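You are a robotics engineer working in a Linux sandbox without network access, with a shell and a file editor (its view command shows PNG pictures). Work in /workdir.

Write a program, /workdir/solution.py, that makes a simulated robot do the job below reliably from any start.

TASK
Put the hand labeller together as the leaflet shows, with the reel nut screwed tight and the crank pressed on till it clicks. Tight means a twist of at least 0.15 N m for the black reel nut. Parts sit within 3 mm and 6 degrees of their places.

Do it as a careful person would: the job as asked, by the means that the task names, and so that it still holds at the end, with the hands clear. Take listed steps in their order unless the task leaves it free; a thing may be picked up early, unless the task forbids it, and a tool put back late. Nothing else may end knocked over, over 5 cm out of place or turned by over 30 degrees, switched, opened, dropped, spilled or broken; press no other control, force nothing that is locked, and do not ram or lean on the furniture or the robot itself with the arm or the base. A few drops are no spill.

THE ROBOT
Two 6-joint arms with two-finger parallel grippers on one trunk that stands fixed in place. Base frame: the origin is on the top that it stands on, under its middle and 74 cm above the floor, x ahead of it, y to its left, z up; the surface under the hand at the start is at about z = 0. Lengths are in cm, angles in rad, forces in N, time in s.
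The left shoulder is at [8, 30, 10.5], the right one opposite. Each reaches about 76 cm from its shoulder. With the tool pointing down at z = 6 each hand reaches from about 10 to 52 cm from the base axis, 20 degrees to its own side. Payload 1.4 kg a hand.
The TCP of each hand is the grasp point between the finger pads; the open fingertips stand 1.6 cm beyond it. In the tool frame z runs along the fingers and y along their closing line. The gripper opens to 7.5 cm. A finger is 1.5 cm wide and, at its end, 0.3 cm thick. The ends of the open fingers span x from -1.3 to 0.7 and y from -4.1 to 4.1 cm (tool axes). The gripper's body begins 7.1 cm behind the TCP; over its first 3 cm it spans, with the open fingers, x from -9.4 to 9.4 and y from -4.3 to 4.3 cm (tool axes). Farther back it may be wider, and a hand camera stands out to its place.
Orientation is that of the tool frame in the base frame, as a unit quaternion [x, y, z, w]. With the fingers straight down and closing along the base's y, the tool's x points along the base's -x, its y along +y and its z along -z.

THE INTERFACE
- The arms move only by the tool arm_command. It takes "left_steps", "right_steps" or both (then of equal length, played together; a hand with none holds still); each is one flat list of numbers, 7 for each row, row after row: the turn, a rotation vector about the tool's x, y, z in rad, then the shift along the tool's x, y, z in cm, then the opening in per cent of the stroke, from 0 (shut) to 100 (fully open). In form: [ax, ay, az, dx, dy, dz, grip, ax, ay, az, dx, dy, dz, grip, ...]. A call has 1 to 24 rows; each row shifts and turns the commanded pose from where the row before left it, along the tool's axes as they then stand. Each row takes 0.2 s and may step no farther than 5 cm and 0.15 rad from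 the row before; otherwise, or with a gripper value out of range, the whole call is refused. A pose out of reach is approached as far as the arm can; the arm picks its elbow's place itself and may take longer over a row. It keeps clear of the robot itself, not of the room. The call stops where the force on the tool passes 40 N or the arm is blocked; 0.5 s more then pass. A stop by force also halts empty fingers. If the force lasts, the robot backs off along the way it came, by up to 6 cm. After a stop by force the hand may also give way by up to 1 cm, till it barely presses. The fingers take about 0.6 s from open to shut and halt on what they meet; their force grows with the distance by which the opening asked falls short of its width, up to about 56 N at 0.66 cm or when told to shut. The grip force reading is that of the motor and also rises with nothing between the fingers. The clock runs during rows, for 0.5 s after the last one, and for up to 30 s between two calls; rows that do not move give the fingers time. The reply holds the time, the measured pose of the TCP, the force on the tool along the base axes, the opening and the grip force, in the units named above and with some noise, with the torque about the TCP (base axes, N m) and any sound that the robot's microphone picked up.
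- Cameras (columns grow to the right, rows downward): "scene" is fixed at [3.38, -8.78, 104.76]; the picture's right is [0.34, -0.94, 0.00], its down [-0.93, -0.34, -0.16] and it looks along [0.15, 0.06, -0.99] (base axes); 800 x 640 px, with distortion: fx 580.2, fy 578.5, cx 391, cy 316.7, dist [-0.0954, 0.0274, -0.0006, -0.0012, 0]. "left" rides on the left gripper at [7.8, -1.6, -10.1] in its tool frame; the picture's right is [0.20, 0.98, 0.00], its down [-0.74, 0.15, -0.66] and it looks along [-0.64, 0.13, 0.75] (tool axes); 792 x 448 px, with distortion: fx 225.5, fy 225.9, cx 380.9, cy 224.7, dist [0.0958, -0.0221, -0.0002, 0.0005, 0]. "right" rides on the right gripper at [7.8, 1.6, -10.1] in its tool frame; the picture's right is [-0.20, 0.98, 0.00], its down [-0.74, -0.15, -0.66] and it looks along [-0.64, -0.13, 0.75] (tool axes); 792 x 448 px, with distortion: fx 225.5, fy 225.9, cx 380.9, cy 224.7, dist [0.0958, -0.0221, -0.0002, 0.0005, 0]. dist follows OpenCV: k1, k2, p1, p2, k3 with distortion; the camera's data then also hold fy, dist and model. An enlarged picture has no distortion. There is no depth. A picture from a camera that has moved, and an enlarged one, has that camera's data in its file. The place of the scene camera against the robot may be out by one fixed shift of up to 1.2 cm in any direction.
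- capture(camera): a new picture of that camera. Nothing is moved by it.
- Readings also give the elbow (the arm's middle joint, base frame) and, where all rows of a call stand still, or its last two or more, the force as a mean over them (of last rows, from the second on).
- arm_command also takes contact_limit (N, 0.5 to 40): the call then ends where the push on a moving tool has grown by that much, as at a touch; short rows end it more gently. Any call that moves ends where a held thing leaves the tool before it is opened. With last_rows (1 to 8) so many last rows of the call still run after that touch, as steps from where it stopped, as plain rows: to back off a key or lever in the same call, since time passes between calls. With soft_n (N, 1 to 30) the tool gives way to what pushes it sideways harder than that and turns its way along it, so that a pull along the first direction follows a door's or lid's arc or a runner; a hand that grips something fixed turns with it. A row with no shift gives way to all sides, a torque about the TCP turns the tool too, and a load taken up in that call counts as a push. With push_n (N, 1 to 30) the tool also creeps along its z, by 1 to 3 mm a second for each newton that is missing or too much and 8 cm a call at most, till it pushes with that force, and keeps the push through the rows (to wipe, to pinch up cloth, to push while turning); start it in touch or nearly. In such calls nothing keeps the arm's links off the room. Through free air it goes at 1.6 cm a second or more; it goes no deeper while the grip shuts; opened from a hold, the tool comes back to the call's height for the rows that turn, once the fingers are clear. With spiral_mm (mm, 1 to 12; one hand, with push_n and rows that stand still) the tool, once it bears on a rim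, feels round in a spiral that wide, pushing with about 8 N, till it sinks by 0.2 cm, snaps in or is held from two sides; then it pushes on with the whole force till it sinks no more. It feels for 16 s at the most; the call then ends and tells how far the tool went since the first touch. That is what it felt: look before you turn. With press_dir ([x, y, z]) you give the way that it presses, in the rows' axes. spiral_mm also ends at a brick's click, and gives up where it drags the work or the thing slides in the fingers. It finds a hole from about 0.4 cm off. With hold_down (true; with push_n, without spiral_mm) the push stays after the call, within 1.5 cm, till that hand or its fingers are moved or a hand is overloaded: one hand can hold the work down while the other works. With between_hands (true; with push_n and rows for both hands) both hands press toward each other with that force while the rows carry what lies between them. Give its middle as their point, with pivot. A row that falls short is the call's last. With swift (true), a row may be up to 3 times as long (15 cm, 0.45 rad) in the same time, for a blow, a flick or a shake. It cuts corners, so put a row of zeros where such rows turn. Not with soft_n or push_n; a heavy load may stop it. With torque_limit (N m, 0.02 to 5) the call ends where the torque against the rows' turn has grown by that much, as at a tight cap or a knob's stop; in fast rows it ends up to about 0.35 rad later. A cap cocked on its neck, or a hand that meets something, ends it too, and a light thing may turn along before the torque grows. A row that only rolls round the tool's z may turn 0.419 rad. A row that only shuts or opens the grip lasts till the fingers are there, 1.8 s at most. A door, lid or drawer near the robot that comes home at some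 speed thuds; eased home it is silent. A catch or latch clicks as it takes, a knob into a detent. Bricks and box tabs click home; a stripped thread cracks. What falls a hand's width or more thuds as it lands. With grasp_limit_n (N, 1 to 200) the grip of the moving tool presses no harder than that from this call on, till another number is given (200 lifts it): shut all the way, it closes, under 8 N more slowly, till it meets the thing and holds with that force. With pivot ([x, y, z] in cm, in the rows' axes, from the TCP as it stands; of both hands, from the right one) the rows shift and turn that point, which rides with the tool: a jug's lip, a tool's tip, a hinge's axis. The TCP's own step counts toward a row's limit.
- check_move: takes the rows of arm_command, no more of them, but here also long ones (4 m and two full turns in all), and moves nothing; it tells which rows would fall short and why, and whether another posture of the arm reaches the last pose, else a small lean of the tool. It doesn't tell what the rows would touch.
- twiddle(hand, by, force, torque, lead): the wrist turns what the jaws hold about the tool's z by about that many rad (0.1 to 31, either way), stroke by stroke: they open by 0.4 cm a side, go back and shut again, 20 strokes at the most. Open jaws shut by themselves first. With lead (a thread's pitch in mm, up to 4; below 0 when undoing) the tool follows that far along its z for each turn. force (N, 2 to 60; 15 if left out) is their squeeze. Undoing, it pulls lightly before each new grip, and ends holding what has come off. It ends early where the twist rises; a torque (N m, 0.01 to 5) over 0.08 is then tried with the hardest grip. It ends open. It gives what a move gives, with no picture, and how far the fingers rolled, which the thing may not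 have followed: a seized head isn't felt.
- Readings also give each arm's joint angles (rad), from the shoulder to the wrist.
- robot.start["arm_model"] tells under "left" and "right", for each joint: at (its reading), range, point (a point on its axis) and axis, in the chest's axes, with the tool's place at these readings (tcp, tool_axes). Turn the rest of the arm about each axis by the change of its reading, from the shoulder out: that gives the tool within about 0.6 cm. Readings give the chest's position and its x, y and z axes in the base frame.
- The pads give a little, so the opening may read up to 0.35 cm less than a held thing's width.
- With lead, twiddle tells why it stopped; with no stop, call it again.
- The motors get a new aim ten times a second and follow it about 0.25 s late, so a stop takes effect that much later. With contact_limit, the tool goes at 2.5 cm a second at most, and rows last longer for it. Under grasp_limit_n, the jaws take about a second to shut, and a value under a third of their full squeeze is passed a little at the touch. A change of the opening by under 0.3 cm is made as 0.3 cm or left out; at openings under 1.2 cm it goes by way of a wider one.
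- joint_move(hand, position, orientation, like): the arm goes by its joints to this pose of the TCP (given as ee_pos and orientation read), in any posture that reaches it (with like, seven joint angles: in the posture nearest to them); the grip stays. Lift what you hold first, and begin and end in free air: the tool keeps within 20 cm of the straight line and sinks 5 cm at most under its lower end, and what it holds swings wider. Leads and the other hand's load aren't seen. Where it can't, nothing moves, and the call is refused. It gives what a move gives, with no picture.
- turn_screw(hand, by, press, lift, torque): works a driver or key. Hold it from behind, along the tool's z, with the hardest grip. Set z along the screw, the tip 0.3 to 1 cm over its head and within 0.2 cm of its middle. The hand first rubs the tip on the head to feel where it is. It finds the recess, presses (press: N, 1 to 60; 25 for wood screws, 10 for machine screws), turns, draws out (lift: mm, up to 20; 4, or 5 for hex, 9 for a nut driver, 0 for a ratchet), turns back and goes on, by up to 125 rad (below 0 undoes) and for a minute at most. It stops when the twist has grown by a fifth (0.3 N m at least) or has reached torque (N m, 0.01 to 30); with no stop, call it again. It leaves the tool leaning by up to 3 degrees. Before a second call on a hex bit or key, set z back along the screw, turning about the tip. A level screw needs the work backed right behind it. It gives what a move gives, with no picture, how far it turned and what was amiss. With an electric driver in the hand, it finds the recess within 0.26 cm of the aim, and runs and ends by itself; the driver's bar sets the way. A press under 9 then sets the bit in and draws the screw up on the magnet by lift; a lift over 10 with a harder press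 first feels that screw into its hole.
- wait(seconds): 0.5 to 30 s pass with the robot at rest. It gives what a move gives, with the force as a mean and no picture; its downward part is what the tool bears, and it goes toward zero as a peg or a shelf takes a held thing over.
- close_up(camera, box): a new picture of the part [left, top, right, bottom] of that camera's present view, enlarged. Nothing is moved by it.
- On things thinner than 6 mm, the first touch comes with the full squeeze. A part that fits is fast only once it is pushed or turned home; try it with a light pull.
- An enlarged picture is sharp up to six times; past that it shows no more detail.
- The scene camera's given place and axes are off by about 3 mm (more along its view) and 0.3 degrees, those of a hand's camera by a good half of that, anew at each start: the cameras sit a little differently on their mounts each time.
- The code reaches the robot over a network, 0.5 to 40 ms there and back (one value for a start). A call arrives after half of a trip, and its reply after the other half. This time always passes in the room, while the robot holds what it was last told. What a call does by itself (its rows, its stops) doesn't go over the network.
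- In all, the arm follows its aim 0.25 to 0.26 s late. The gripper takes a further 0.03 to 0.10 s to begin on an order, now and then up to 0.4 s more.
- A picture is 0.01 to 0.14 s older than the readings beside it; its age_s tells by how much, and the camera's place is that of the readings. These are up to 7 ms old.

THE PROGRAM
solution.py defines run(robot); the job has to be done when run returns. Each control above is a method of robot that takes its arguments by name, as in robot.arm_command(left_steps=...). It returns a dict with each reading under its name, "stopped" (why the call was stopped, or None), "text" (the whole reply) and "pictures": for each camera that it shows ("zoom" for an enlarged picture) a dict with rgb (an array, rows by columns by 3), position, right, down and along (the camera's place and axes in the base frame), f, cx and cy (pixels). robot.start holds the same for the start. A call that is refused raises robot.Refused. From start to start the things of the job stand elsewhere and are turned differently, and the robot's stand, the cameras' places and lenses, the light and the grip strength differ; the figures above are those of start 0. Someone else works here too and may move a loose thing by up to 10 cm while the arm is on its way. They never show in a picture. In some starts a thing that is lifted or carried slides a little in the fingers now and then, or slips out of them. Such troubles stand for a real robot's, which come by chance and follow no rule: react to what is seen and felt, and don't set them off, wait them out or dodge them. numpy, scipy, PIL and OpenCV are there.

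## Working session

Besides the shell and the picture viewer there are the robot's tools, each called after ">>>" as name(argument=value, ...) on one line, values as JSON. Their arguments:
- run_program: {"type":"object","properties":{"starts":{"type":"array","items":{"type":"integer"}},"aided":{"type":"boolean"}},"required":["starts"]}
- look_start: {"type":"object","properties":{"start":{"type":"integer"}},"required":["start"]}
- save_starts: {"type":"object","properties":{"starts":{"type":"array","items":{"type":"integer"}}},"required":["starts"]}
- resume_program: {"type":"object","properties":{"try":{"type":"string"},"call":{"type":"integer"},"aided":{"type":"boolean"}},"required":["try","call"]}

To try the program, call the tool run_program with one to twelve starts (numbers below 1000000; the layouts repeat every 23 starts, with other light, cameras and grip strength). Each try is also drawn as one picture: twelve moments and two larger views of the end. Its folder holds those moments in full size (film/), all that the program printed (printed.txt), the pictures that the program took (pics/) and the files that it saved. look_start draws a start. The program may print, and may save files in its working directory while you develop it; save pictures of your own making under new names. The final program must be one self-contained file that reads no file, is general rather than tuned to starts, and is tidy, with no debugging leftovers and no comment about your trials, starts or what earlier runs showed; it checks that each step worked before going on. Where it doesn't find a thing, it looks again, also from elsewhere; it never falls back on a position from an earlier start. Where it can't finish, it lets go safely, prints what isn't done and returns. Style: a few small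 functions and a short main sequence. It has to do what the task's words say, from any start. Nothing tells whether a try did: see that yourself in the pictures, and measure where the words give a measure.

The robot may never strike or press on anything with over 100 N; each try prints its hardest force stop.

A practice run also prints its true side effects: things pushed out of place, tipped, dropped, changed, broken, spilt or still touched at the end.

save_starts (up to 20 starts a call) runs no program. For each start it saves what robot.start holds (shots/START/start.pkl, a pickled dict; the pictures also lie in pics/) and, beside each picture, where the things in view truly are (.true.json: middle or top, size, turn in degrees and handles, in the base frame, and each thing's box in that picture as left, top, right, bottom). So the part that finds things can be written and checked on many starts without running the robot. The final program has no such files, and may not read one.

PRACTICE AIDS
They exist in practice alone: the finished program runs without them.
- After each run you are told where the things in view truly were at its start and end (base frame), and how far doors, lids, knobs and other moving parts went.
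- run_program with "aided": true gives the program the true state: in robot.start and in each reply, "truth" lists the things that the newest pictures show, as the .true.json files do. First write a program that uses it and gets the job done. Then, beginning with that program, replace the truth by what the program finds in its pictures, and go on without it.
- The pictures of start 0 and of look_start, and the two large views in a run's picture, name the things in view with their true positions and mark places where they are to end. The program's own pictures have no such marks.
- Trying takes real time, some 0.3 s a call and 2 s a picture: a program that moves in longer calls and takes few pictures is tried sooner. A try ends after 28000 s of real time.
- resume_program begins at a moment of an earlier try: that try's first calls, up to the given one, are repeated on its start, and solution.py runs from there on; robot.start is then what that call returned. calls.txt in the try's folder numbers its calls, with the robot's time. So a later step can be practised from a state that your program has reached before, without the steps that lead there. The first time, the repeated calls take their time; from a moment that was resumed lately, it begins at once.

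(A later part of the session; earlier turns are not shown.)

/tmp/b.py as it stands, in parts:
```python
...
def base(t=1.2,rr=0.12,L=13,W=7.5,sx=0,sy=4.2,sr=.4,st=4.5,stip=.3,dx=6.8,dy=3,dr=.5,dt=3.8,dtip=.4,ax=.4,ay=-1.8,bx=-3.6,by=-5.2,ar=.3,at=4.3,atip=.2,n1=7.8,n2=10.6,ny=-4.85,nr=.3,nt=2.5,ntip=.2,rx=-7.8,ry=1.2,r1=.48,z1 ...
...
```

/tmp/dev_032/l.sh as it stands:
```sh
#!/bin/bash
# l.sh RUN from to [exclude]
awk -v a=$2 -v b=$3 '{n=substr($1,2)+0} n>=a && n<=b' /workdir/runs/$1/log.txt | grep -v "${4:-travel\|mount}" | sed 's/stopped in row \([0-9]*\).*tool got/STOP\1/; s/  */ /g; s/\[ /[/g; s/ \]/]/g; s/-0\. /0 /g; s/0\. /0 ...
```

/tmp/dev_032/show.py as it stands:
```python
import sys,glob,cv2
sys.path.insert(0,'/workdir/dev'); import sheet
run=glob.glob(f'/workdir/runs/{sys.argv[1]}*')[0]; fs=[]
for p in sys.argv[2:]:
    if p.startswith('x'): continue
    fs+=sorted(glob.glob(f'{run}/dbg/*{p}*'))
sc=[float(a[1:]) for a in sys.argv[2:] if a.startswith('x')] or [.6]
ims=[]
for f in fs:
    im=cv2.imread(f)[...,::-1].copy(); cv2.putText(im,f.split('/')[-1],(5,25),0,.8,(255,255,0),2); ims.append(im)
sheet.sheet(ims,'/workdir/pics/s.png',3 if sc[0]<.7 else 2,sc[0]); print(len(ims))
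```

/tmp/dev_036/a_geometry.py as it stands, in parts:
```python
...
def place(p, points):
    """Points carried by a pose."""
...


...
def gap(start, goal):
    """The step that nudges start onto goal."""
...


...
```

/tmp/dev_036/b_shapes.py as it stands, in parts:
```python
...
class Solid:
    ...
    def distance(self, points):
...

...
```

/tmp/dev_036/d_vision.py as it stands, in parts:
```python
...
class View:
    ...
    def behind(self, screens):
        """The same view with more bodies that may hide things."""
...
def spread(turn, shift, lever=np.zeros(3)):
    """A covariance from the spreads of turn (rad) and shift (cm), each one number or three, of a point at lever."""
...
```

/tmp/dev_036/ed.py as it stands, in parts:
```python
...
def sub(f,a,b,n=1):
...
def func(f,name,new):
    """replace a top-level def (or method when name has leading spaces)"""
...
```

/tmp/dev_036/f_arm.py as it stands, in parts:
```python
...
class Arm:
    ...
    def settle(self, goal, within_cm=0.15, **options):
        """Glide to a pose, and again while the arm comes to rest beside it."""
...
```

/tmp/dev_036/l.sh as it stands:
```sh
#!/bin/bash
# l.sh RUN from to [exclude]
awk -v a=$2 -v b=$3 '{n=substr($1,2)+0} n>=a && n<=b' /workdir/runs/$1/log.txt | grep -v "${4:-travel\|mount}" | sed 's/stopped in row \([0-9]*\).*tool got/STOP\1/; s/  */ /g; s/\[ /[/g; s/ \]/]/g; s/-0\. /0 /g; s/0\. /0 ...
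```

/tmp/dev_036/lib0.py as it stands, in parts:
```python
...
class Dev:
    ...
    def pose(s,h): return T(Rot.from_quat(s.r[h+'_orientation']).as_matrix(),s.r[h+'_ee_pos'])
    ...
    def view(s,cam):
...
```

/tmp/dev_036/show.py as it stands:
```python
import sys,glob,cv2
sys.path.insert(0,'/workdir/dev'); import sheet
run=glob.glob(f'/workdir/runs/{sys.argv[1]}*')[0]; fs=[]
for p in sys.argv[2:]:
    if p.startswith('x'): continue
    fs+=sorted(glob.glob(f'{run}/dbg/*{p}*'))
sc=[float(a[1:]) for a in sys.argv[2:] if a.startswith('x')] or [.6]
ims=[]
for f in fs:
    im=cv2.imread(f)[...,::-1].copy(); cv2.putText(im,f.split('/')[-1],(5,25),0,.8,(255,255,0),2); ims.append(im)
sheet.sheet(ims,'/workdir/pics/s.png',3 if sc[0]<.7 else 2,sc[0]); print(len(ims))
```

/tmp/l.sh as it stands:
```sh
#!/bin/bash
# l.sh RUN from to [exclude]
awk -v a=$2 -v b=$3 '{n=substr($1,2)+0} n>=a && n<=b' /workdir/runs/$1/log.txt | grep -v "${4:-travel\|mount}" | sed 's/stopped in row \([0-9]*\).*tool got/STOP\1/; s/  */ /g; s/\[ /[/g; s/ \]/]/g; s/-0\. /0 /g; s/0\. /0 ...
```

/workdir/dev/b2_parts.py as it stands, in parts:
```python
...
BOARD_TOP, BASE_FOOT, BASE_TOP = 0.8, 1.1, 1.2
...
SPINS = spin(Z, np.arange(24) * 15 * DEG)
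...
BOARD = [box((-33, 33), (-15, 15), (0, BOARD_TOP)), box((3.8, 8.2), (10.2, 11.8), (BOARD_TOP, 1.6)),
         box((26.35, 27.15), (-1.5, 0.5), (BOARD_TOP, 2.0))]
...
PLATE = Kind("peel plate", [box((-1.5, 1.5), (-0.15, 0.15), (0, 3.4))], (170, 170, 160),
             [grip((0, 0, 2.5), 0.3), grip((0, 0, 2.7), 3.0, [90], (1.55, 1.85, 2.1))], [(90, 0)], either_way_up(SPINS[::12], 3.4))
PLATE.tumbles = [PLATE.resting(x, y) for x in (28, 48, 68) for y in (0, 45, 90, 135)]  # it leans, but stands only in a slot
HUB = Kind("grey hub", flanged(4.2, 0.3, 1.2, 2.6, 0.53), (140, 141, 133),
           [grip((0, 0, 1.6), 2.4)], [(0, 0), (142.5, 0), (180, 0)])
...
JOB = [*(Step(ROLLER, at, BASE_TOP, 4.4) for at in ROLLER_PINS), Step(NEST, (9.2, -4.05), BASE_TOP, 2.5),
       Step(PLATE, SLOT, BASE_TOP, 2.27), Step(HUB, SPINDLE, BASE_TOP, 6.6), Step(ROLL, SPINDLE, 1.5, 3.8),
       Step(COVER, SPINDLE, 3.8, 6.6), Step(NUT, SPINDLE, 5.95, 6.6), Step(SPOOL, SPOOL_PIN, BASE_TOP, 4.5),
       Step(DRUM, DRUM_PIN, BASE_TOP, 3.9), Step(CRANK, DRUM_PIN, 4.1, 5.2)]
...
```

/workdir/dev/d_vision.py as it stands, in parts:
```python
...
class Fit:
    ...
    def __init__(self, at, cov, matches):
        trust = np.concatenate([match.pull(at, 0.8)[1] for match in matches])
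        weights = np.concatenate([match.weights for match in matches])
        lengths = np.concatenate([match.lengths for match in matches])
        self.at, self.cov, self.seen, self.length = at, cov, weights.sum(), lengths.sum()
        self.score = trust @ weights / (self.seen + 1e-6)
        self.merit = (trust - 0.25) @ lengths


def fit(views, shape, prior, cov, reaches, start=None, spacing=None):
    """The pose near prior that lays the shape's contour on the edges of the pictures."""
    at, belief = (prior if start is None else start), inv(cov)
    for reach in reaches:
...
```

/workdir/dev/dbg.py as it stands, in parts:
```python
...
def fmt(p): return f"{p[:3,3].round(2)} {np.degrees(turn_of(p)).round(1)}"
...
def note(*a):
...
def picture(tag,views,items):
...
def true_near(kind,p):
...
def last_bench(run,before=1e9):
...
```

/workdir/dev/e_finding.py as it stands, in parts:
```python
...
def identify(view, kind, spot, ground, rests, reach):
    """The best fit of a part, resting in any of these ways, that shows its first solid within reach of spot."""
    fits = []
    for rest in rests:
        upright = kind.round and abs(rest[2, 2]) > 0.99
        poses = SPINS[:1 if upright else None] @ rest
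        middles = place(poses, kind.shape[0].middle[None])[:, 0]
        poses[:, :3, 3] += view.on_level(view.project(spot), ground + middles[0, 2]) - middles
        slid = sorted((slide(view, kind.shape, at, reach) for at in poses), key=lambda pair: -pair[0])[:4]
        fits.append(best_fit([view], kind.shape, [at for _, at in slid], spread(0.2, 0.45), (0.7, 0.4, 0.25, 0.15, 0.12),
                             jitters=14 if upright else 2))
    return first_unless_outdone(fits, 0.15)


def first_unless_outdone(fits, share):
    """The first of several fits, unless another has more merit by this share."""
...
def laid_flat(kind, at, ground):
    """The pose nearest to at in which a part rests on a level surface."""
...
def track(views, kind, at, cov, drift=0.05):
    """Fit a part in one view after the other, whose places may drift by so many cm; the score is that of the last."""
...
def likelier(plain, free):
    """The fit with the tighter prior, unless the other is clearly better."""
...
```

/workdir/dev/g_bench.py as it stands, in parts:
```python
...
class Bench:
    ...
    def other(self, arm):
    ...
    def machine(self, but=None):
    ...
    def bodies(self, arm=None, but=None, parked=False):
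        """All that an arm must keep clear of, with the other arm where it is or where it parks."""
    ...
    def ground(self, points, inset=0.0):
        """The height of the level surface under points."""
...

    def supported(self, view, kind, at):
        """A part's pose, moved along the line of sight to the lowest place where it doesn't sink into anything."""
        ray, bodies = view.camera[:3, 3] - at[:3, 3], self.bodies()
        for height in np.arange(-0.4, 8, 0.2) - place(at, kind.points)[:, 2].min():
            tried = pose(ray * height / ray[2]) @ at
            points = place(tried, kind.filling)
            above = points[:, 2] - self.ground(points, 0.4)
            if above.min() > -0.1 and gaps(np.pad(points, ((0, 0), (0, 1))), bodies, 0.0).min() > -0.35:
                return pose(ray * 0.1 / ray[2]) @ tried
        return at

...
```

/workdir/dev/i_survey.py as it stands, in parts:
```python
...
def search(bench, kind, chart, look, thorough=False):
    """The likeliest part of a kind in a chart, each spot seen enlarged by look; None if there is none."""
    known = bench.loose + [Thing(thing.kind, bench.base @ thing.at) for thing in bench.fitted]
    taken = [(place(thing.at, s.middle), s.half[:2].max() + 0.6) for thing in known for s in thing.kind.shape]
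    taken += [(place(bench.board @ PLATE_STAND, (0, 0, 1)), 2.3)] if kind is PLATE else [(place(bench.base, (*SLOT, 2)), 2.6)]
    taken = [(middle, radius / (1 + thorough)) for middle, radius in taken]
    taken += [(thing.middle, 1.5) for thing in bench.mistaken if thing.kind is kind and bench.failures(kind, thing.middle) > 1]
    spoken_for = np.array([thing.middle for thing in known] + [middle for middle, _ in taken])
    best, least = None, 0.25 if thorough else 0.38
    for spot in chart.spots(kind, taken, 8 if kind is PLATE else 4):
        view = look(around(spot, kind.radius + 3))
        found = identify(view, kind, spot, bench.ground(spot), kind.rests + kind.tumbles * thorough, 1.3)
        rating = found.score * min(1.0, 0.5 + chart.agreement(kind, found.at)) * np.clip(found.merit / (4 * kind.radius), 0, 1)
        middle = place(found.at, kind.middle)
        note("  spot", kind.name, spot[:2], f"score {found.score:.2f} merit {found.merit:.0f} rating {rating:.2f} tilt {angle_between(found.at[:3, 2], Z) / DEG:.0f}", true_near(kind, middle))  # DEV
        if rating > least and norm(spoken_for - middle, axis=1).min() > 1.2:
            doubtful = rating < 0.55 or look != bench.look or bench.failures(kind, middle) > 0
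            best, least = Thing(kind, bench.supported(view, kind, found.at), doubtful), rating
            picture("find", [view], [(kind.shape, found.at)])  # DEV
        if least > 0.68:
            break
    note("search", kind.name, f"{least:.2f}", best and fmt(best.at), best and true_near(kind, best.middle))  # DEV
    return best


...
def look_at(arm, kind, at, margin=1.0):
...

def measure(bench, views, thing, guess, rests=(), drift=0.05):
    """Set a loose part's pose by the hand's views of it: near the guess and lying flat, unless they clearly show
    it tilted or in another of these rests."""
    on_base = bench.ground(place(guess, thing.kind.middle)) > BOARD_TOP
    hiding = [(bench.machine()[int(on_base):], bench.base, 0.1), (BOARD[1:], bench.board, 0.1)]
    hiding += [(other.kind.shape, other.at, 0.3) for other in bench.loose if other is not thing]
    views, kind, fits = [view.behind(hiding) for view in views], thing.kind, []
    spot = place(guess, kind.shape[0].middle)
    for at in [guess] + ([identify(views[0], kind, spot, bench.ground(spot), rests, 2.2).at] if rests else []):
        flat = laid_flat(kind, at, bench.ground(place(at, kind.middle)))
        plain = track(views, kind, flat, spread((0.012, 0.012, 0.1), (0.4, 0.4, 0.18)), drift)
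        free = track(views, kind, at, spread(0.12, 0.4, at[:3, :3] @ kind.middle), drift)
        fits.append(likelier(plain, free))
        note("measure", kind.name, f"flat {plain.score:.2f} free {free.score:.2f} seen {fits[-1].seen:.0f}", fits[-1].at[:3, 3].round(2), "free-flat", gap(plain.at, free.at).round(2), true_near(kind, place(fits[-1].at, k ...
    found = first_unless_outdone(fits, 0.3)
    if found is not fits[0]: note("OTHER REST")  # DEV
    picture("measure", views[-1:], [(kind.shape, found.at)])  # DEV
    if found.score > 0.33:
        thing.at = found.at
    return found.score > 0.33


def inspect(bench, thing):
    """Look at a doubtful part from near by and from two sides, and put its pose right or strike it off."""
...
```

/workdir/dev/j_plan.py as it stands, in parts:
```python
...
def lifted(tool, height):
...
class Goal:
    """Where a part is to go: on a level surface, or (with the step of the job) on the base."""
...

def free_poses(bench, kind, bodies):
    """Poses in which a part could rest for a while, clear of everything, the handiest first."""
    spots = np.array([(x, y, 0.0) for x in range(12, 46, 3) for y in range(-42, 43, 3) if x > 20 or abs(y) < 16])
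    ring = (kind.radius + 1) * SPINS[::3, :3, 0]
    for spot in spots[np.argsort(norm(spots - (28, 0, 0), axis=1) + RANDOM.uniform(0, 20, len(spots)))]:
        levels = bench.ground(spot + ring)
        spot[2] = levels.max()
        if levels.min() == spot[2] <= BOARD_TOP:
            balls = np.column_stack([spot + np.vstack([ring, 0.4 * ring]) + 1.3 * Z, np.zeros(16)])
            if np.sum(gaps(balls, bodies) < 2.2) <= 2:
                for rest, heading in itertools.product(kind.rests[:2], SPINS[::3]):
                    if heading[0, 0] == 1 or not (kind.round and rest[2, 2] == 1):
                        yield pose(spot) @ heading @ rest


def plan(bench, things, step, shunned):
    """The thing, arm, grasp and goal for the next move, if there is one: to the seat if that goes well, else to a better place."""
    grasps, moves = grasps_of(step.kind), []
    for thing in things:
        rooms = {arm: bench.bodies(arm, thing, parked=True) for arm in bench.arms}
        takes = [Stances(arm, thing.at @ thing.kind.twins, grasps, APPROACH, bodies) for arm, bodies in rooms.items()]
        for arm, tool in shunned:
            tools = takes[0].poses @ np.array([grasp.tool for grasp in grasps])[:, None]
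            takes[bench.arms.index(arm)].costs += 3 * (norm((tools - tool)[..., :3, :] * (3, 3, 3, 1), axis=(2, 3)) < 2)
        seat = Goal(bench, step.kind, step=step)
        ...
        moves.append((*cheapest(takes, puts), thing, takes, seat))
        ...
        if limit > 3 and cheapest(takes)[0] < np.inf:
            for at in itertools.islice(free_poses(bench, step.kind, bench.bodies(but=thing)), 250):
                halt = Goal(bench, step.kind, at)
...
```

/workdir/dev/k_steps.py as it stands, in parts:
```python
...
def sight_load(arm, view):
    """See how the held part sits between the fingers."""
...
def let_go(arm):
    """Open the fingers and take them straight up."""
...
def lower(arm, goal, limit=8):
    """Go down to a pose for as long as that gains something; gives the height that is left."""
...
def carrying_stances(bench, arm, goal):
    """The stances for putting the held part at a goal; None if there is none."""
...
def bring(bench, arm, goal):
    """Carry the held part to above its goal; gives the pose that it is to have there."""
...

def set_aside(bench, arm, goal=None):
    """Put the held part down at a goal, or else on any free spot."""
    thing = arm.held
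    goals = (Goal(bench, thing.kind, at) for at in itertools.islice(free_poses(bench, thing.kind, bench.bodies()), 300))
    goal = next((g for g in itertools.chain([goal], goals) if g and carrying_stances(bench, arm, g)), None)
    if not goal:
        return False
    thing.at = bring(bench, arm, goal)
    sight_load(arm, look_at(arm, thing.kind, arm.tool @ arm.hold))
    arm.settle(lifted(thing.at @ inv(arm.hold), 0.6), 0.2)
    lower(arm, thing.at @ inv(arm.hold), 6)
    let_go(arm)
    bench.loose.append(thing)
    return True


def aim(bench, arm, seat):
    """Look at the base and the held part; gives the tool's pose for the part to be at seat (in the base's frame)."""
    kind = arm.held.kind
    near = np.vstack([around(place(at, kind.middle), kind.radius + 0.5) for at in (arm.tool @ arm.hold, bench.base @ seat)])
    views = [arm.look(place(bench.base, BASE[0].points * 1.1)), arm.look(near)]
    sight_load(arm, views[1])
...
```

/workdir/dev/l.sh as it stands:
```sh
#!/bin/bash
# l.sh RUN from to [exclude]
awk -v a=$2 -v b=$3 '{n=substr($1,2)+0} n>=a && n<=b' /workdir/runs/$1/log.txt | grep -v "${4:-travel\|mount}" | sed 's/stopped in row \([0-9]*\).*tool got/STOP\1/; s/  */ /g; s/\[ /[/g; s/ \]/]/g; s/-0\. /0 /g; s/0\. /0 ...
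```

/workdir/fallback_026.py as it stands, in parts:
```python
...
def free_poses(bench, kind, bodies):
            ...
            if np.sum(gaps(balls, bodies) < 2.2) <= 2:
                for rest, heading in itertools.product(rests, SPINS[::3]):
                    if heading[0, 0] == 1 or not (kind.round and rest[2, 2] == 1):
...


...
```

View /workdir/pics/s.png

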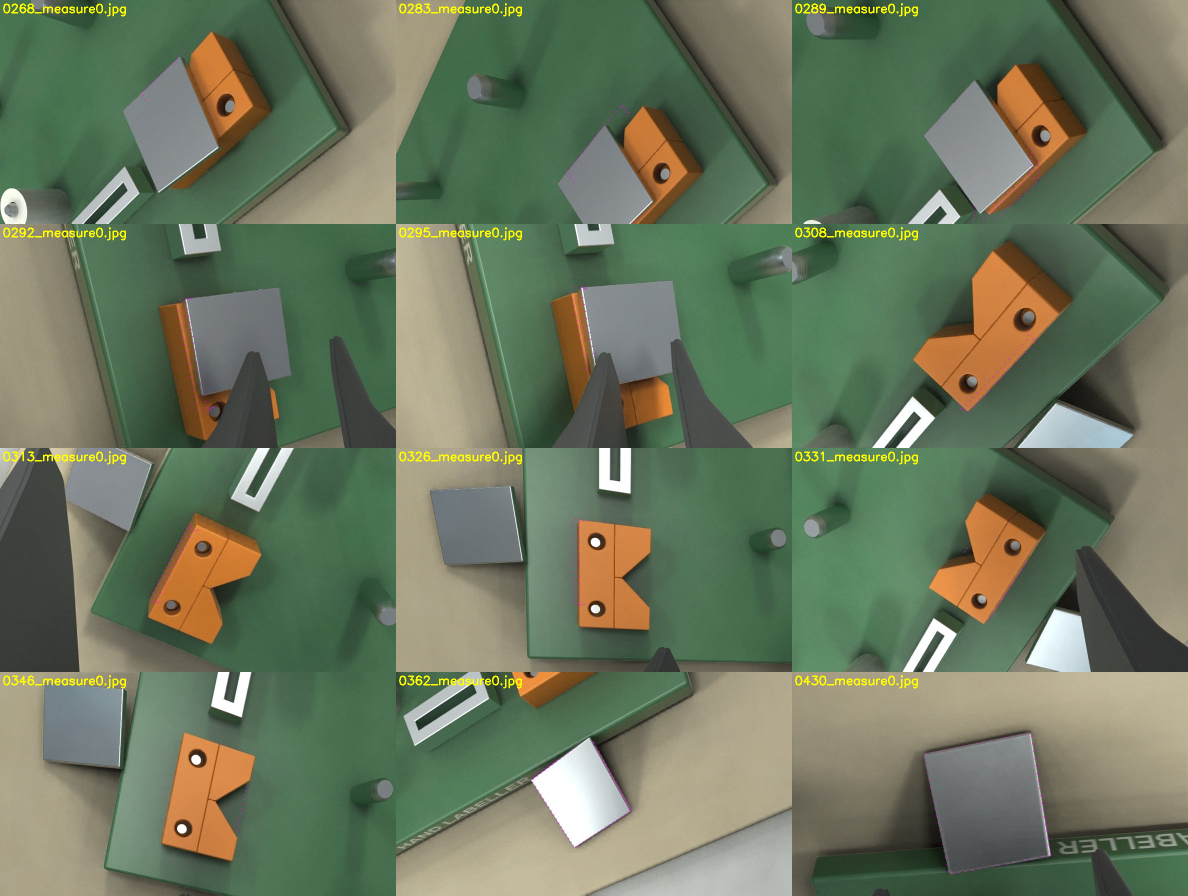

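```bash
cd /workdir; cat dev/b_shapes.py | sed -n 1,90p; sed -n '/^def carried/,/^def [a-z]*(/p;/^def gaps/,/^$/p' dev/c_arm.py | head -30; bash /tmp/l.sh 038_start4 109 125 "mount" 150; grep -a "^11[2-9] " runs/038_start4/raw.txt | cut -c1-260
```

```text
# ---------------------------------------------------------------- shapes

class Solid:
    """A convex body; its edges count by weight in a fit. An inner one stands for a bore or a mark on another."""

    def __init__(self, points, weight=1.0, inner=False):
        self.points, self.weight, self.inner = np.array(points, float), weight, inner
        hull = ConvexHull(self.points)
        self.planes = np.unique(hull.equations.round(5), axis=0)
        face, corner = np.nonzero(hull.neighbors > np.arange(len(hull.simplices))[:, None])
        normals = hull.equations[np.stack([face, hull.neighbors[face, corner]], 1), :3]
        ends = np.stack([hull.simplices[face, (corner + k) % 3] for k in (1, 2)], 1)
        bend = angle_between(normals[:, 0], normals[:, 1])
        self.ends, self.normals, self.sharp = ends[bend > 0.01], normals[bend > 0.01], bend[bend > 0.01] > 50 * DEG
        self.middle = (self.points.min(0) + self.points.max(0)) / 2
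        self.half, self.radius = np.ptp(self.points, axis=0) / 2, norm(self.points - self.middle, axis=1).max()

    def outline(self, eye, spacing):
        """Evenly spread points, with their directions, on the edges that show from eye."""
        facing = np.einsum("eki,ei->ek", self.normals, eye - self.points[self.ends[:, 0]]) > 0.05
        ends = self.ends[(facing[:, 0] != facing[:, 1]) | (facing.all(1) & self.sharp)]
        start, span = self.points[ends[:, 0]], self.points[ends[:, 1]] - self.points[ends[:, 0]]
        length = norm(span, axis=1)
        count = np.floor(length / spacing + np.arange(len(ends)) * 0.618 % 1).astype(int)
        edge = np.repeat(np.arange(len(ends)), count)
        share = (np.arange(len(edge)) - (np.cumsum(count) - count)[edge] + 0.5) / count[edge]
        self.last = ends[edge], share  # DEV
        return start[edge] + share[:, None] * span[edge], unit(span[edge])

    def hides(self, points, eye, margin):
        """Which points lie behind this body, grown by margin, as seen from eye."""
        rays = eye - points
        near = norm(np.cross(self.middle - points, unit(rays)), axis=1) < self.radius + margin
        out = np.zeros(len(points), bool)
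        depth = points[near] @ self.planes[:, :3].T + self.planes[:, 3] - margin
        rate = rays[near] @ self.planes[:, :3].T
        cross = -depth / np.where(np.abs(rate) < 1e-9, 1e-9, rate)
        out[near] = np.where(rate < 0, cross, 0).max(1, initial=0) < np.where(rate >= 0, cross, 1).min(1, initial=1)
        return out

    def distance(self, points):
        return (points @ self.planes[:, :3].T + self.planes[:, 3]).max(-1)


def lathe(profile, at=(0, 0), sides=40, **looks):
    """A body of revolution about z from (radius, height) pairs."""
    a = np.arange(sides) * 2 * np.pi / sides
    return Solid([(at[0] + r * c, at[1] + r * s, z) for r, z in profile for c, s in zip(np.cos(a), np.sin(a))], **looks)


def drum(radius, low, high, at=(0, 0), **looks):
    return lathe([(radius, low), (radius, high)], at, **looks)


def bore(radius, low, high, at=(0, 0)):
    return drum(radius, low, high, at, inner=True)


def prism(corners, low, high, **looks):
    return Solid([(x, y, z) for z in (low, high) for x, y in corners], **looks)


def box(xs, ys, zs, rounding=0.0, **looks):
    corners = np.array(list(itertools.product(xs, ys, zs)), float)
    if not rounding:
        return Solid(corners, **looks)
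    outward = np.sign(corners - corners.mean(0))
    ball = unit(np.array([d for d in itertools.product(range(4), repeat=3) if sum(d) == 3], float))
    return Solid((corners[:, None] + rounding * outward[:, None] * (ball - 1)).reshape(-1, 3), **looks)


def moved(shape, at):
    return [Solid(place(at, solid.points), solid.weight, solid.inner) for solid in shape]


def gaps(balls, bodies, far=3.0):
    """The least distance, up to far, from balls (x, y, z, radius) to each solid of bodies (shape, pose)."""
    balls, out = balls.reshape(-1, 4), []
    for shape, at in bodies:
        local = place(inv(at), balls[:, :3])
        for solid in (s for s in shape if not s.inner):
            near = (np.abs(local - solid.middle) < solid.half + balls[:, 3:] + far).all(1)
            out.append((solid.distance(local[near]) - balls[near, 3]).min(initial=far))
    return np.array(out)
def carried(poses, balls):
    """Balls carried by each of several poses."""
    points = place(poses, balls[:, :3])
    return np.concatenate([points, np.broadcast_to(balls[:, 3:], points.shape[:-1] + (1,))], -1)


def arm_balls(frames):
    """Balls that fill the upper arm, and balls that fill the forearm and wrist, for link_poses' frames."""
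    upper = carried(frames[1], np.array([(0, 2, 0, 3.8), (0, -2, 0, 3.8)] + [(0, 0, z, 3.9) for z in range(3, 28, 3)]))
    fore = carried(frames[2], np.array([(-6, 0, z, 4.5) for z in np.linspace(2, 24.5, 7)]))
    return upper, np.concatenate([fore, carried(frames[3], np.array([(0, 0, 3.5, 4.8), (0, 0, 7.4, 4.6)]))], -2)


STAND = [drum(5.0, 0, 2.5, sides=12), drum(2.5, 0, 90, sides=12),
         *(drum(4.2, 0, 8, SHOULDER[hand][:2], sides=12) for hand in HANDS),
         *(box((2.4, 9.6), np.add(SHOULDER[hand][1], (-10, 10)), (0, 0.5)) for hand in HANDS)]
[109 t160] plan orange nest cost 5.2 right lean 10 grip 4.4 seat tilt 11
[109 t160] travel right 0 [-0.71 -0.58 2.47 1.22 -0.17 1.81]
[112 t168] measure orange nest flat 0.75 free 0.74 seen 176 [20.7 -33.86 0.81] free-flat [-0.01 -0.01 0 0.02 -0.01 0.02] 
[112 t168] measure orange nest flat 0.75 free 0.74 seen 176 [20.7 -33.86 0.81] free-flat [-0.01 -0.01 0 0.02 -0.01 0.03] 
[119 t175] TROUBLE the arm doesn't get there
[123 t179] park left 5 [0.11 0.12 0.03 0.04 0.04 0.02 0.11 0.13]
[123 t179] travel left 0 [0.6 -1.35 2.75 0 0 0.]
[124 t182] park right 0 [0 0.07 0 0.04 0.04 0.01 0.03 0.16]
[124 t182] travel right 0 [-0.1 -0.7 1.7 0.2 0 0.]
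112 close_up {'camera': 'right', 'box': [298, 118, 460, 210]} 
113 arm_command {'right_steps': (5, [-0.01, 0.0, -0.0, -0.58, 0.09, 3.51], 79)} -> [21.18, -33.54, 8.53] F[0.4, 0.5, 0.3] T[0.05, 0.03, 0.03] w5.89 g0.0 None ["right hand out of reach, approached as far as the arm can: row 1 (row 1: the arm would meet the robo
114 arm_command {'right_steps': (5, [-0.01, 0.0, -0.01, -0.37, 0.15, 3.52], 79)} -> [21.18, -33.53, 8.53] F[0.1, 1.1, 0.5] T[0.02, 0.03, 0.02] w5.89 g0.2 None ["right hand out of reach, approached as far as the arm can: row 1 (row 1: the arm would meet the rob
115 arm_command {'right_steps': (5, [-0.01, 0.0, -0.01, -0.38, 0.16, 3.52], 79)} -> [21.17, -33.52, 8.51] F[0.4, 0.3, 0.1] T[-0.04, 0.03, -0.02] w5.89 g0.1 None ["right hand out of reach, approached as far as the arm can: row 1 (row 1: the arm would meet the r
116 arm_command {'right_steps': (5, [-0.01, 0.0, -0.01, -0.37, 0.18, 3.5], 79)} -> [21.17, -33.52, 8.51] F[0.8, -0.6, 0.7] T[-0.02, 0.07, 0.04] w5.89 g0.1 None ["right hand out of reach, approached as far as the arm can: row 1 (row 1: the arm would meet the ro
117 arm_command {'right_steps': (5, [-0.01, 0.0, -0.01, -0.37, 0.18, 3.5], 79)} -> [21.16, -33.52, 8.51] F[0.9, -1.1, 0.9] T[-0.02, 0.04, 0.04] w5.89 g0.0 None ["right hand out of reach, approached as far as the arm can: row 1 (row 1: the arm would meet the ro
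118 arm_command {'right_steps': (5, [-0.01, 0.0, -0.01, -0.36, 0.18, 3.5], 79)} -> [21.16, -33.51, 8.51] F[0.4, -0.3, -0.1] T[0.0, 0.02, 0.01] w5.89 g0.0 None ["right hand out of reach, approached as far as the arm can: row 1 (row 1: the arm would meet the rob
119 arm_command {'right_steps': (5, [-0.01, 0.0, -0.01, -0.37, 0.19, 3.5], 79)} -> [21.16, -33.51, 8.51] F[1.8, 0.2, 1.0] T[-0.04, 0.01, 0.01] w5.89 g0.0 None ["right hand out of reach, approached as far as the arm can: row 1 (row 1: the arm would meet the rob
```

```bash
cd /workdir; python3 - <<'EOF'
exec(open('/workdir/dev/ed.py').read())
sub('b2_parts.py','for x in (28, 48, 68) for y in (0, 45, 90, 135)]  # it leans, but stands only in a slot','for x in (18, 42, 66) for y in (0, 45, 90, 135)]')
func('g_bench.py','    supported','''
    def sunk(self, kind, at, but=None):
        """The share of a part at a pose that would lie well inside the ground or other things."""
        points = place(at, kind.filling)
        inside = points[:, 2] < self.ground(points, 0.4) - 0.3
        for shape, where in self.bodies(but=but):
            local, middle = place(inv(where), points), place(inv(where) @ at, kind.middle)
            for solid in (s for s in shape if not s.inner and s.distance(middle) < kind.radius):
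                inside |= solid.distance(local) < -0.3
        return inside.mean()

    def supported(self, view, kind, at):
        """A part's pose, moved along the line of sight to the lowest place where it doesn't sink into anything."""
        ray = (view.camera[:3, 3] - at[:3, 3]) / (view.camera[2, 3] - at[2, 3])
        heights = np.arange(-0.3, 8, 0.2) - place(at, kind.points)[:, 2].min()
        return next((pose((h + 0.3) * ray) @ at for h in heights if not self.sunk(kind, pose(h * ray) @ at)), at)
''')
sub('e_finding.py','''    """The best fit of a part, resting in any of these ways, that shows its first solid within reach of spot."""''','''    """Fits of a part, resting in each of these ways, that show its first solid within reach of spot; the best first."""''')
sub('e_finding.py','    return first_unless_outdone(fits, 0.15)','    return ranked(fits, 0.15)')
func('e_finding.py','first_unless_outdone','''
def ranked(fits, share):
    """Fits in the order of their merit, that of the first counting more by this share."""
    return sorted(fits, key=lambda f: -f.merit - share * abs(f.merit) * (f is fits[0]))
''')
sub('i_survey.py','kind.rests + kind.tumbles * thorough, 1.3)','kind.rests + kind.tumbles * thorough, 1.3)[0]')
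func('i_survey.py','measure','''
def measure(bench, views, thing, guess, rests=(), drift=0.05):
    """Set a loose part's pose by the hand's views of it: near the guess and lying flat, unless they clearly show
    it tilted or in another of these rests."""
    kind, spot, fits = thing.kind, place(guess, thing.kind.shape[0].middle), []
    others = identify(views[0], kind, spot, bench.ground(spot), rests, 2.2)[:1 + len(rests) // 6]
    hiding = [(bench.machine()[int(bench.ground(spot) > BOARD_TOP):], bench.base, 0.1), (BOARD[1:], bench.board, 0.1)]
    views = [view.behind(hiding + [(other.kind.shape, other.at, 0.3) for other in bench.loose if other is not thing]) for view in views]
    for at in [guess] + [other.at for other in others]:
        flat = laid_flat(kind, at, bench.ground(place(at, kind.middle)))
        plain = track(views, kind, flat, spread((0.012, 0.012, 0.1), (0.4, 0.4, 0.18)), drift)
        free = track(views, kind, at, spread(0.12, 0.4, at[:3, :3] @ kind.middle), drift)
        for found in (plain, free):
            found.discount(bench.sunk(kind, found.at, thing))
        fits.append(likelier(plain, free))
        note("measure", kind.name, f"flat {plain.score:.2f} free {free.score:.2f} seen {fits[-1].seen:.0f} sunk {bench.sunk(kind, fits[-1].at, thing):.2f}", place(fits[-1].at, kind.middle).round(2), "free-flat", gap(plain.at, free.at).round(2), true_near(kind, place(fits[-1].at, kind.middle)))  # DEV
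    found = ranked(fits, 0.3)[0]
    if found is not fits[0]: note("OTHER REST")  # DEV
    picture("measure", views[-1:], [(kind.shape, found.at)])  # DEV
    if found.score > 0.33:
        thing.at = found.at
    return found.score > 0.33
''')
sub('d_vision.py','''        self.merit = (trust - 0.25) @ lengths
''','''        self.merit = (trust - 0.25) @ lengths

    def discount(self, share):
        self.merit -= share * self.score * self.length
        self.score *= 1 - share
''')
sub('j_plan.py','''def free_poses(bench, kind, bodies):
    """Poses in which a part could rest for a while, clear of everything, the handiest first."""
''','''def free_poses(bench, kind, rests, bodies):
    """Poses in which a part could rest for a while in these ways, clear of everything, the handiest first."""
''')
sub('j_plan.py','itertools.product(kind.rests[:2], SPINS[::3])','itertools.product(rests, SPINS[::3])')
sub('j_plan.py','free_poses(bench, step.kind, bench.bodies(but=thing))','free_poses(bench, step.kind, step.kind.rests[:2], bench.bodies(but=thing))')
func('k_steps.py','set_aside','''
def set_aside(bench, arm, goal=None):
    """Put the held part down at a goal, or else on any free spot: so that it rests or, failing that, to tip over."""
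    thing, kind = arm.held, arm.held.kind
    tipping = sorted(kind.rests + kind.tumbles, key=lambda rest: (rest @ kind.twins @ inv(arm.hold))[:, 2, 2].min())
    goals = (Goal(bench, kind, at) for rests in (kind.rests[:2], [lifted(rest, 1) for rest in tipping[:3]])
             for at in itertools.islice(free_poses(bench, kind, rests, bench.bodies()), 300))
    goal = next((g for g in itertools.chain([goal], goals) if g and carrying_stances(bench, arm, g)), None)
    if not goal:
        return False
    at = bring(bench, arm, goal)
    air = place(at, kind.points)[:, 2].min() - bench.ground(at[:3, 3])
    sight_load(arm, look_at(arm, kind, arm.tool @ arm.hold))
    arm.settle(lifted(at @ inv(arm.hold), 0.6), 0.2)
    thing.at, thing.doubtful = lifted(at, -air), air > 0.5
    note("aside", kind.name, round(air, 1), fmt(at))  # DEV
    lower(arm, thing.at @ inv(arm.hold), 6)
    let_go(arm)
    bench.loose.append(thing)
    return True
''')
EOF
python3 dev/build.py dev "DO=['drops']"; cat > /tmp/t1.py <<'EOF'
exec(open('/workdir/dev/core.py').read())
import time
b=last_bench('038_start19',141)
print([t.kind.name for t in b.loose],[t.kind.name for t in b.fitted])
for t in b.loose: t0=time.time(); print(t.kind.name,len(t.kind.filling),round(b.sunk(t.kind,t.at,t),2),round(time.time()-t0,3))
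print(b.sunk(PLATE,b.base@JOB[3].seat), b.sunk(HUB,b.base@JOB[4].seat))
EOF
python3 /tmp/t1.py
```

```text
2041 lines
['red cover', 'blue spool', 'grey hub', 'label roll', 'black drum', 'black nut', 'crank', 'peel plate'] ['white roller', 'white roller', 'orange nest']
red cover 766 0.0 0.006
blue spool 541 0.0 0.006
grey hub 926 0.0 0.006
label roll 1519 0.0 0.005
black drum 1497 0.0 0.005
black nut 168 0.0 0.005
crank 507 0.0 0.005
peel plate 110 0.09 0.006
0.18181818181818182 0.0
```

>>> run_program(starts=[18,19,7])

```text
start 18: the program ran to its end; ended at 1792 s after 1685 calls; force stops 0; side effects: none; picture: runs/039_start18/film.png
truly, at the start (base frame, cm): labeller base middle [33.2, -1.8, 4.3], turned -90.0 degrees; grey reel hub middle [46.8, 23.3, 2.1], turned -87.0 degrees; ampoule label roll middle [37.0, 15.9, 1.9], turned 101.0 degrees; red reel cover middle [28.5, 31.6, 1.4], turned -176.0 degrees; white guide roller middle [29.6, 24.3, 2.2], turned 60.0 degrees; white guide roller middle [21.1, -11.0, 2.2], turned 131.0 degrees; steel peel plate middle [46.2, -7.8, 2.5], turned -90.0 degrees; blue take-up spool middle [49.2, -28.4, 2.3], turned -96.0 degrees; black drive drum middle [47.9, -16.2, 2.8], turned 106.0 degrees; orange ampoule nest middle [21.6, -34.2, 1.6], turned -125.0 degrees; black reel nut middle [46.0, 1.8, 1.5], turned 30.0 degrees; crank middle [32.2, -21.8, 1.8], turned -116.0 degrees; labeller work board middle [35.2, -1.8, 1.0], turned -90.0 degrees; labeller leaflet middle [62.5, -2.0, 13.3], turned -90.0 degrees
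truly, at the end (base frame, cm): labeller base middle [33.2, -1.8, 4.3], turned -90.0 degrees; grey reel hub middle [46.8, 23.3, 2.1], turned -87.0 degrees; ampoule label roll middle [37.0, 15.9, 1.9], turned 101.0 degrees; red reel cover middle [28.5, 31.6, 1.4], turned -176.0 degrees; white guide roller middle [27.9, 1.7, 3.7], turned 30.0 degrees; white guide roller middle [31.3, -2.2, 3.7], turned 131.0 degrees; steel peel plate middle [29.3, -5.8, 4.4], turned 89.0 degrees; blue take-up spool middle [49.2, -28.4, 2.3], turned -96.0 degrees; black drive drum middle [47.9, -16.2, 2.8], turned 106.0 degrees; orange ampoule nest middle [29.1, -11.1, 3.1], turned -90.0 degrees; black reel nut middle [46.0, 1.8, 1.5], turned 30.0 degrees; crank middle [32.2, -21.8, 1.8], turned -116.0 degrees
Trouble: dropped
Trouble: the peel plate slipped out of the fingers
Trouble: the peel plate isn't where it was
Trouble: the peel plate isn't where it was
Trouble: the peel plate isn't where it was
Trouble: the peel plate isn't where it was
Trouble: the peel plate isn't where it was
Trouble: the peel plate isn't between the fingers as it should be
Trouble: the peel plate isn't to be found
Trouble: the peel plate isn't where it was
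Not done: refit; drop; refit; drop; refit

start 19: the program ran to its end; ended at 2803 s after 1301 calls; force stops 0; side effects: none; picture: runs/039_start19/film.png
truly, at the start (base frame, cm): labeller base middle [33.0, -2.0, 4.3], turned -90.0 degrees; grey reel hub middle [49.7, 29.3, 2.1], turned -125.0 degrees; ampoule label roll middle [34.8, 19.4, 1.9], turned 71.0 degrees; red reel cover middle [24.3, 24.7, 1.5], turned 72.0 degrees; white guide roller middle [13.4, 6.0, 1.4], turned 82.0 degrees; white guide roller middle [20.9, -33.8, 2.2], turned -8.0 degrees; steel peel plate middle [46.0, -8.0, 2.5], turned -90.0 degrees; blue take-up spool middle [45.5, -33.1, 2.3], turned -146.0 degrees; black drive drum middle [39.3, -23.9, 2.8], turned -126.0 degrees; orange ampoule nest middle [25.9, -24.5, 1.6], turned -81.0 degrees; black reel nut middle [45.8, 7.4, 1.5], turned 26.0 degrees; crank middle [32.9, -31.5, 1.8], turned 136.0 degrees; labeller work board middle [35.0, -2.0, 1.0], turned -90.0 degrees; labeller leaflet middle [61.8, -4.6, 13.3], turned -90.0 degrees
truly, at the end (base frame, cm): labeller base middle [33.0, -2.0, 4.3], turned -90.0 degrees; grey reel hub middle [49.7, 29.3, 2.1], turned -125.0 degrees; ampoule label roll middle [34.8, 19.4, 1.9], turned 71.0 degrees; red reel cover middle [24.3, 24.7, 1.5], turned 72.0 degrees; white guide roller middle [31.2, -2.4, 3.7], turned 52.0 degrees; white guide roller middle [27.8, 1.6, 3.7], turned 112.0 degrees; steel peel plate middle [41.8, -4.3, 1.0], turned 10.0 degrees; blue take-up spool middle [45.5, -33.1, 2.3], turned -146.0 degrees; black drive drum middle [39.3, -23.9, 2.8], turned -126.0 degrees; orange ampoule nest middle [28.9, -11.2, 3.1], turned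 -90.0 degrees; black reel nut middle [45.8, 7.4, 1.5], turned 26.0 degrees; crank middle [32.9, -31.5, 1.8], turned 136.0 degrees
Trouble: dropped
Trouble: the peel plate can't be brought to its place
Trouble: the peel plate isn't where it was
Trouble: the peel plate can't be brought to its place
Trouble: the peel plate can't be brought to its place
Trouble: the peel plate isn't where it was
Trouble: the peel plate can't be brought to its place
Trouble: the peel plate isn't between the fingers as it should be
Trouble: the peel plate isn't where it was
Trouble: the peel plate can't be brought to its place
Not done: refit; drop; refit; drop; refit

start 7: the program ran to its end; ended at 729 s after 622 calls; force stops 0; side effects: none; picture: runs/039_start7/film.png
truly, at the start (base frame, cm): labeller base middle [28.0, 8.0, 4.3], turned -90.0 degrees; grey reel hub middle [44.4, 38.3, 2.1], turned 142.0 degrees; ampoule label roll middle [29.5, 26.5, 1.9], turned -90.0 degrees; red reel cover middle [20.7, 38.6, 1.5], turned -166.0 degrees; white guide roller middle [11.3, -0.3, 1.4], turned -114.0 degrees; white guide roller middle [8.3, -9.4, 1.4], turned -138.0 degrees; steel peel plate middle [41.0, 2.0, 2.5], turned -90.0 degrees; blue take-up spool middle [26.8, -13.0, 2.3], turned 74.0 degrees; black drive drum middle [39.4, -3.9, 2.8], turned -96.0 degrees; orange ampoule nest middle [18.0, -15.2, 1.6], turned -3.0 degrees; black reel nut middle [43.1, 10.2, 1.5], turned -161.0 degrees; crank middle [33.6, -18.1, 1.8], turned 96.0 degrees; labeller work board middle [30.0, 8.0, 1.0], turned -90.0 degrees; labeller leaflet middle [57.5, 8.0, 13.3], turned -90.0 degrees
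truly, at the end (base frame, cm): labeller base middle [28.0, 8.0, 4.3], turned -90.0 degrees; grey reel hub middle [44.4, 38.3, 2.1], turned 142.0 degrees; ampoule label roll middle [29.5, 26.5, 1.9], turned -90.0 degrees; red reel cover middle [20.7, 38.6, 1.5], turned -166.0 degrees; white guide roller middle [26.2, 7.6, 3.7], turned -25.0 degrees; white guide roller middle [22.8, 11.6, 3.7], turned -152.0 degrees; steel peel plate middle [24.0, 4.4, 4.0], turned -90.0 degrees; blue take-up spool middle [26.8, -13.0, 2.3], turned 74.0 degrees; black drive drum middle [39.4, -3.9, 2.8], turned -96.0 degrees; orange ampoule nest middle [24.0, -1.2, 3.1], turned -90.0 degrees; black reel nut middle [43.1, 10.2, 1.5], turned -161.0 degrees; crank middle [33.6, -18.1, 1.8], turned 96.0 degrees
Trouble: dropped
Trouble: the arm doesn't get there
Trouble: dropped
Trouble: the peel plate doesn't sit on its place
Trouble: dropped
```

```bash
cd /workdir; python3 dev/summ.py 039 | sed 's/ | /\n  /g' | cut -c1-260 | grep -v " roller \| nest "
```

```text
039_start18 [1684 t1786 r2697 
  121 plate 2.0r l20.<DROP> [134 dropped]
  151 plate 8.6l l59d.FFD [174 the peel plate slipped out of the fingers]
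  260 plate 18.3r l59 [262 the peel plate isn't where it was]<rest>
  432 plate 1.0r l0 [436 the peel plate isn't where it was]<rest>
  755 plate 1.0r l0 [760 the peel plate isn't where it was]<rest>
  883 plate 46.5l l70 HALT [885 the peel plate isn't where it was]<rest>
  1057 plate 2.4l l10 [1059 the peel plate isn't where it was]<rest><rest><rest>
  1278 plate 9.5l l59dd [1290 the peel plate isn't between the fingers as it sho]<rest> [1480 the peel plate isn't to be found]<rest><rest><rest>
  1678 plate 15.0r l59 [1680 the peel plate isn't where it was]
039_start19 [1299 t2795 r2876 
  119 plate 2.0r l20F<DROP> [134 dropped]DD<rest>D<rest>D<rest>D<rest>D<rest>D<rest>D [292 the peel plate can't be brought to its place]<rest>D<rest>D<rest>D<rest>D<rest>D<rest>
  426 plate 1.6l l20<rest>
  430 plate 8.2l l59 [434 the peel plate isn't where it was]<rest>D<rest>D<rest>D<rest>D<rest>D<rest>D<rest>D<rest>D [586 the peel plate can't be brought to its place]<rest>D<rest>D<rest>D<rest>D<rest>D<rest>D<rest>D<rest>D [736 the peel plate can't be brought
  807 plate 40.0l l38<rest>
  811 plate 9.2l l59 [813 the peel plate isn't where it was]D<rest>D<rest>D<rest>D<rest>D<rest>D<rest>D<rest>D [943 the peel plate can't be brought to its place]<rest>D<rest>D<rest>
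  1094 plate 20.0r l110 HALTd [1103 the peel plate isn't between the fingers as it sho]D<rest>
  1138 plate 5.8r l0 [1140 the peel plate isn't where it was]D<rest>D<rest>D<rest>D<rest>D<rest>D<rest>D<rest>D [1295 the peel plate can't be brought to its place]
039_start7 [622 t729 r1041 
  156 plate 1.7r l20.<DROP> [174 dropped]<rest>
  228 plate 12.6l l52d.FF [256 the arm doesn't get there]FDeD
  275 plate 8.2l l52d...DD.59.69
  305 plate 1.2r l10.<DROP> [325 dropped]
  356 plate 17.3r l45dDe.FFDD.38.15.27 [393 the peel plate doesn't sit on its place]
  402 plate 1.2l l0<rest>
  419 plate 17.5l l59
  435 plate 19.5r l94 HALTddFFd
  456 plate 8.2l l52dFFFDeDDeDeFDD.60.78
  504 plate 1.2r l10F<DROP> [523 dropped]
  534 plate 8.5l l52dd...DeDeDed.DDe.DDeFDedDeDeFDD.71
```

```bash
cd /workdir; bash /tmp/l.sh 039_start19 134 225 "travel\|mount\|settle\|eased\|sight\|park\|changed\|spot" 160 | head -40; python3 dev/show.py 039_start19 $(ls runs/039_start19/dbg | awk '$0>"0134"' | grep "measure\|find" | head -9) x.5
```

```text
[134 t167] TROUBLE dropped
[141 t175] base [33.15 -2.04 1.11] [0.5 0.1 -89.9] 0.62
[143 t175] plate 0.3 [0.01 -0.08 -0.] [0 -0.4 -0.1] 
[151 t175] search peel plate 0.62 [42.52 -8.26 1.02] [6.5 125.6 127.9] 
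[155 t185] measure peel plate flat 0.73 free 0.72 seen 37 sunk 0.00 [42.44 -6.4 0.75] free-flat [0.01 0.01 0.01 0.05 0.03 -0.06] 
[155 t185] measure peel plate flat 0.22 free 0.46 seen 54 sunk 0.00 [44.79 -8.43 2.09] free-flat [-0.01 1.06 -0.06 -0.47 0.2 0.97] 
[155 t185] measure peel plate flat 0.27 free 0.38 seen 48 sunk 0.09 [45.04 -8.65 1.78] free-flat [-0.01 -0.54 -0.01 0.55 -0.68 -0.54] 
[155 t185] measure peel plate flat 0.26 free 0.19 seen 42 sunk 0.00 [45.37 -7.6 1.05] free-flat [0.04 0.92 0.13 -0.37 -0.11 0.77] 
[155 t185] shove right 2.9 [43.3 -9.6 1.] [-0.3 1. 0.]
[157 t196] down 6 False [-0.01 0 0 -0.02 -0.01 -0.3] [0.0, 0.8, 0.5]
[164 t211] measure peel plate flat 0.19 free 0.79 seen 38 sunk 0.01 [41.8 -4.11 0.9] free-flat [-0.01 0 0.2 0.31 -0.09 -0.05] 
[164 t211] measure peel plate flat 0.77 free 0.75 seen 38 sunk 0.02 [41.85 -4.04 0.82] free-flat [-0.01 0.01 0 0.02 0.01 -0.02] 
[164 t211] measure peel plate flat 0.09 free 0.39 seen 23 sunk 0.00 [40.56 -1.97 2.01] free-flat [0.03 1.08 0.03 0.22 -0.1 1.] 
[164 t211] measure peel plate flat 0.11 free 0.24 seen 26 sunk 0.00 [40.47 -1.4 2.85] free-flat [-0.79 -0.41 -0.04 -0.52 0.78 -1.8] 
[170 t230] measure peel plate flat 0.76 free 0.76 seen 34 sunk 0.00 [41.84 -4.04 0.84] free-flat [0.01 0 0 0.08 0.11 -0.12] 
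[170 t230] measure peel plate flat 0.02 free 0.05 seen 58 sunk 0.00 [41.73 -3.03 2.48] free-flat [0.86 -0.26 -0.04 -0.66 -1.61 -0.55] 
[170 t230] measure peel plate flat 0.78 free 0.27 seen 34 sunk 0.00 [41.89 -3.97 0.77] free-flat [-0.11 0.11 -0.06 0.25 -0.18 0.02] 
[170 t230] measure peel plate flat 0.18 free 0.10 seen 32 sunk 0.11 [41.65 -3.93 0.86] free-flat [-0.32 0.45 -0.1 0.12 0.58 1.86] 
[170 t230] shove right 3.2 [40.2 -6.9 2.6] [0.5 0.9 0.]
[173 t246] down 6 False [0 0 0 0.05 0.03 -0.14] [-0.3, -0.1, 1.1]
[181 t263] measure peel plate flat 0.08 free 0.09 seen 65 sunk 0.00 [43.51 -1.7 0.97] free-flat [0 -0.02 0.02 -0.89 -0.14 -0.1] 
[181 t263] measure peel plate flat 0.72 free 0.57 seen 40 sunk 0.00 [41.84 -4.11 0.84] free-flat [0.03 0.06 0.01 0.08 -0.01 -0.27] 
[181 t263] measure peel plate flat 0.30 free 0.16 seen 41 sunk 0.05 [41.66 -4.32 0.94] free-flat [0.28 0.47 0.02 -0.03 0.01 0.5] 
[181 t263] measure peel plate flat 0.72 free 0.18 seen 40 sunk 0.00 [41.84 -4.11 0.85] free-flat [0.06 -0.45 -0.14 0.7 0.1 0.51] 
[181 t263] OTHER REST
[186 t279] measure peel plate flat 0.63 free 0.46 seen 41 sunk 0.00 [41.93 -4.06 0.8] free-flat [0 -0.02 0 0.03 0.02 -0.24] 
[186 t279] measure peel plate flat 0.23 free 0.35 seen 53 sunk 0.00 [42.39 -7.27 1.02] free-flat [0.16 0.11 0 0.13 -0.05 0.81] 
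[186 t279] measure peel plate flat 0.30 free 0.20 seen 65 sunk 0.00 [42.48 -6.63 0.86] free-flat [0.1 -0.77 -0.02 -0.33 -0.16 1.58] 
[186 t279] measure peel plate flat 0.20 free 0.30 seen 45 sunk 0.00 [42.51 -7.57 1.34] free-flat [0.06 -0.29 0.05 -1.03 -0.18 0.29] 
[186 t279] shove right 3.7 [39.6 -6.4 2.6] [0.7 0.7 0.]
[188 t290] down 6 False [0 0.01 -0.01 0.07 -0.01 -0.06] [-0.4, -1.2, 0.9]
[195 t304] measure peel plate flat 0.07 free 0.17 seen 72 sunk 0.00 [44.47 -2.31 1.11] free-flat [-0.01 0.04 -0.02 0.74 -0.09 0.19] 
[195 t304] measure peel plate flat 0.63 free 0.53 seen 41 sunk 0.03 [41.78 -4.02 0.84] free-flat [-0.08 0.42 0.02 0.08 -0.02 0.57] 
[195 t304] measure peel plate flat 0.09 free 0.08 seen 60 sunk 0.00 [40.31 -3.45 2.37] free-flat [0 0.79 0.02 -0.51 -0.04 -0.44] 
[195 t304] measure peel plate flat 0.65 free 0.51 seen 41 sunk 0.04 [41.76 -4.03 0.93] free-flat [-0.06 0.41 0.03 -0.03 -0.08 0.98] 
[195 t304] OTHER REST
[200 t319] measure peel plate flat 0.76 free 0.76 seen 40 sunk 0.03 [41.8 -3.95 0.87] free-flat [0 0 0 0.01 0.04 -0.03] 
[200 t319] measure peel plate flat 0.76 free 0.60 seen 40 sunk 0.03 [41.8 -3.95 0.87] free-flat [0.03 0.02 0.01 0 -0.07 0.06] 
[200 t319] measure peel plate flat 0.04 free 0.05 seen 50 sunk 0.06 [40.74 -3.61 2.78] free-flat [0.76 -0.26 0.03 -0.43 -1.46 -0.19] 
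[200 t319] measure peel plate flat 0.28 free 0.24 seen 30 sunk 0.00 [40.2 -1.27 4.02] free-flat [0.86 -0.32 -0.01 1.07 0.84 -1.02] 
9
```

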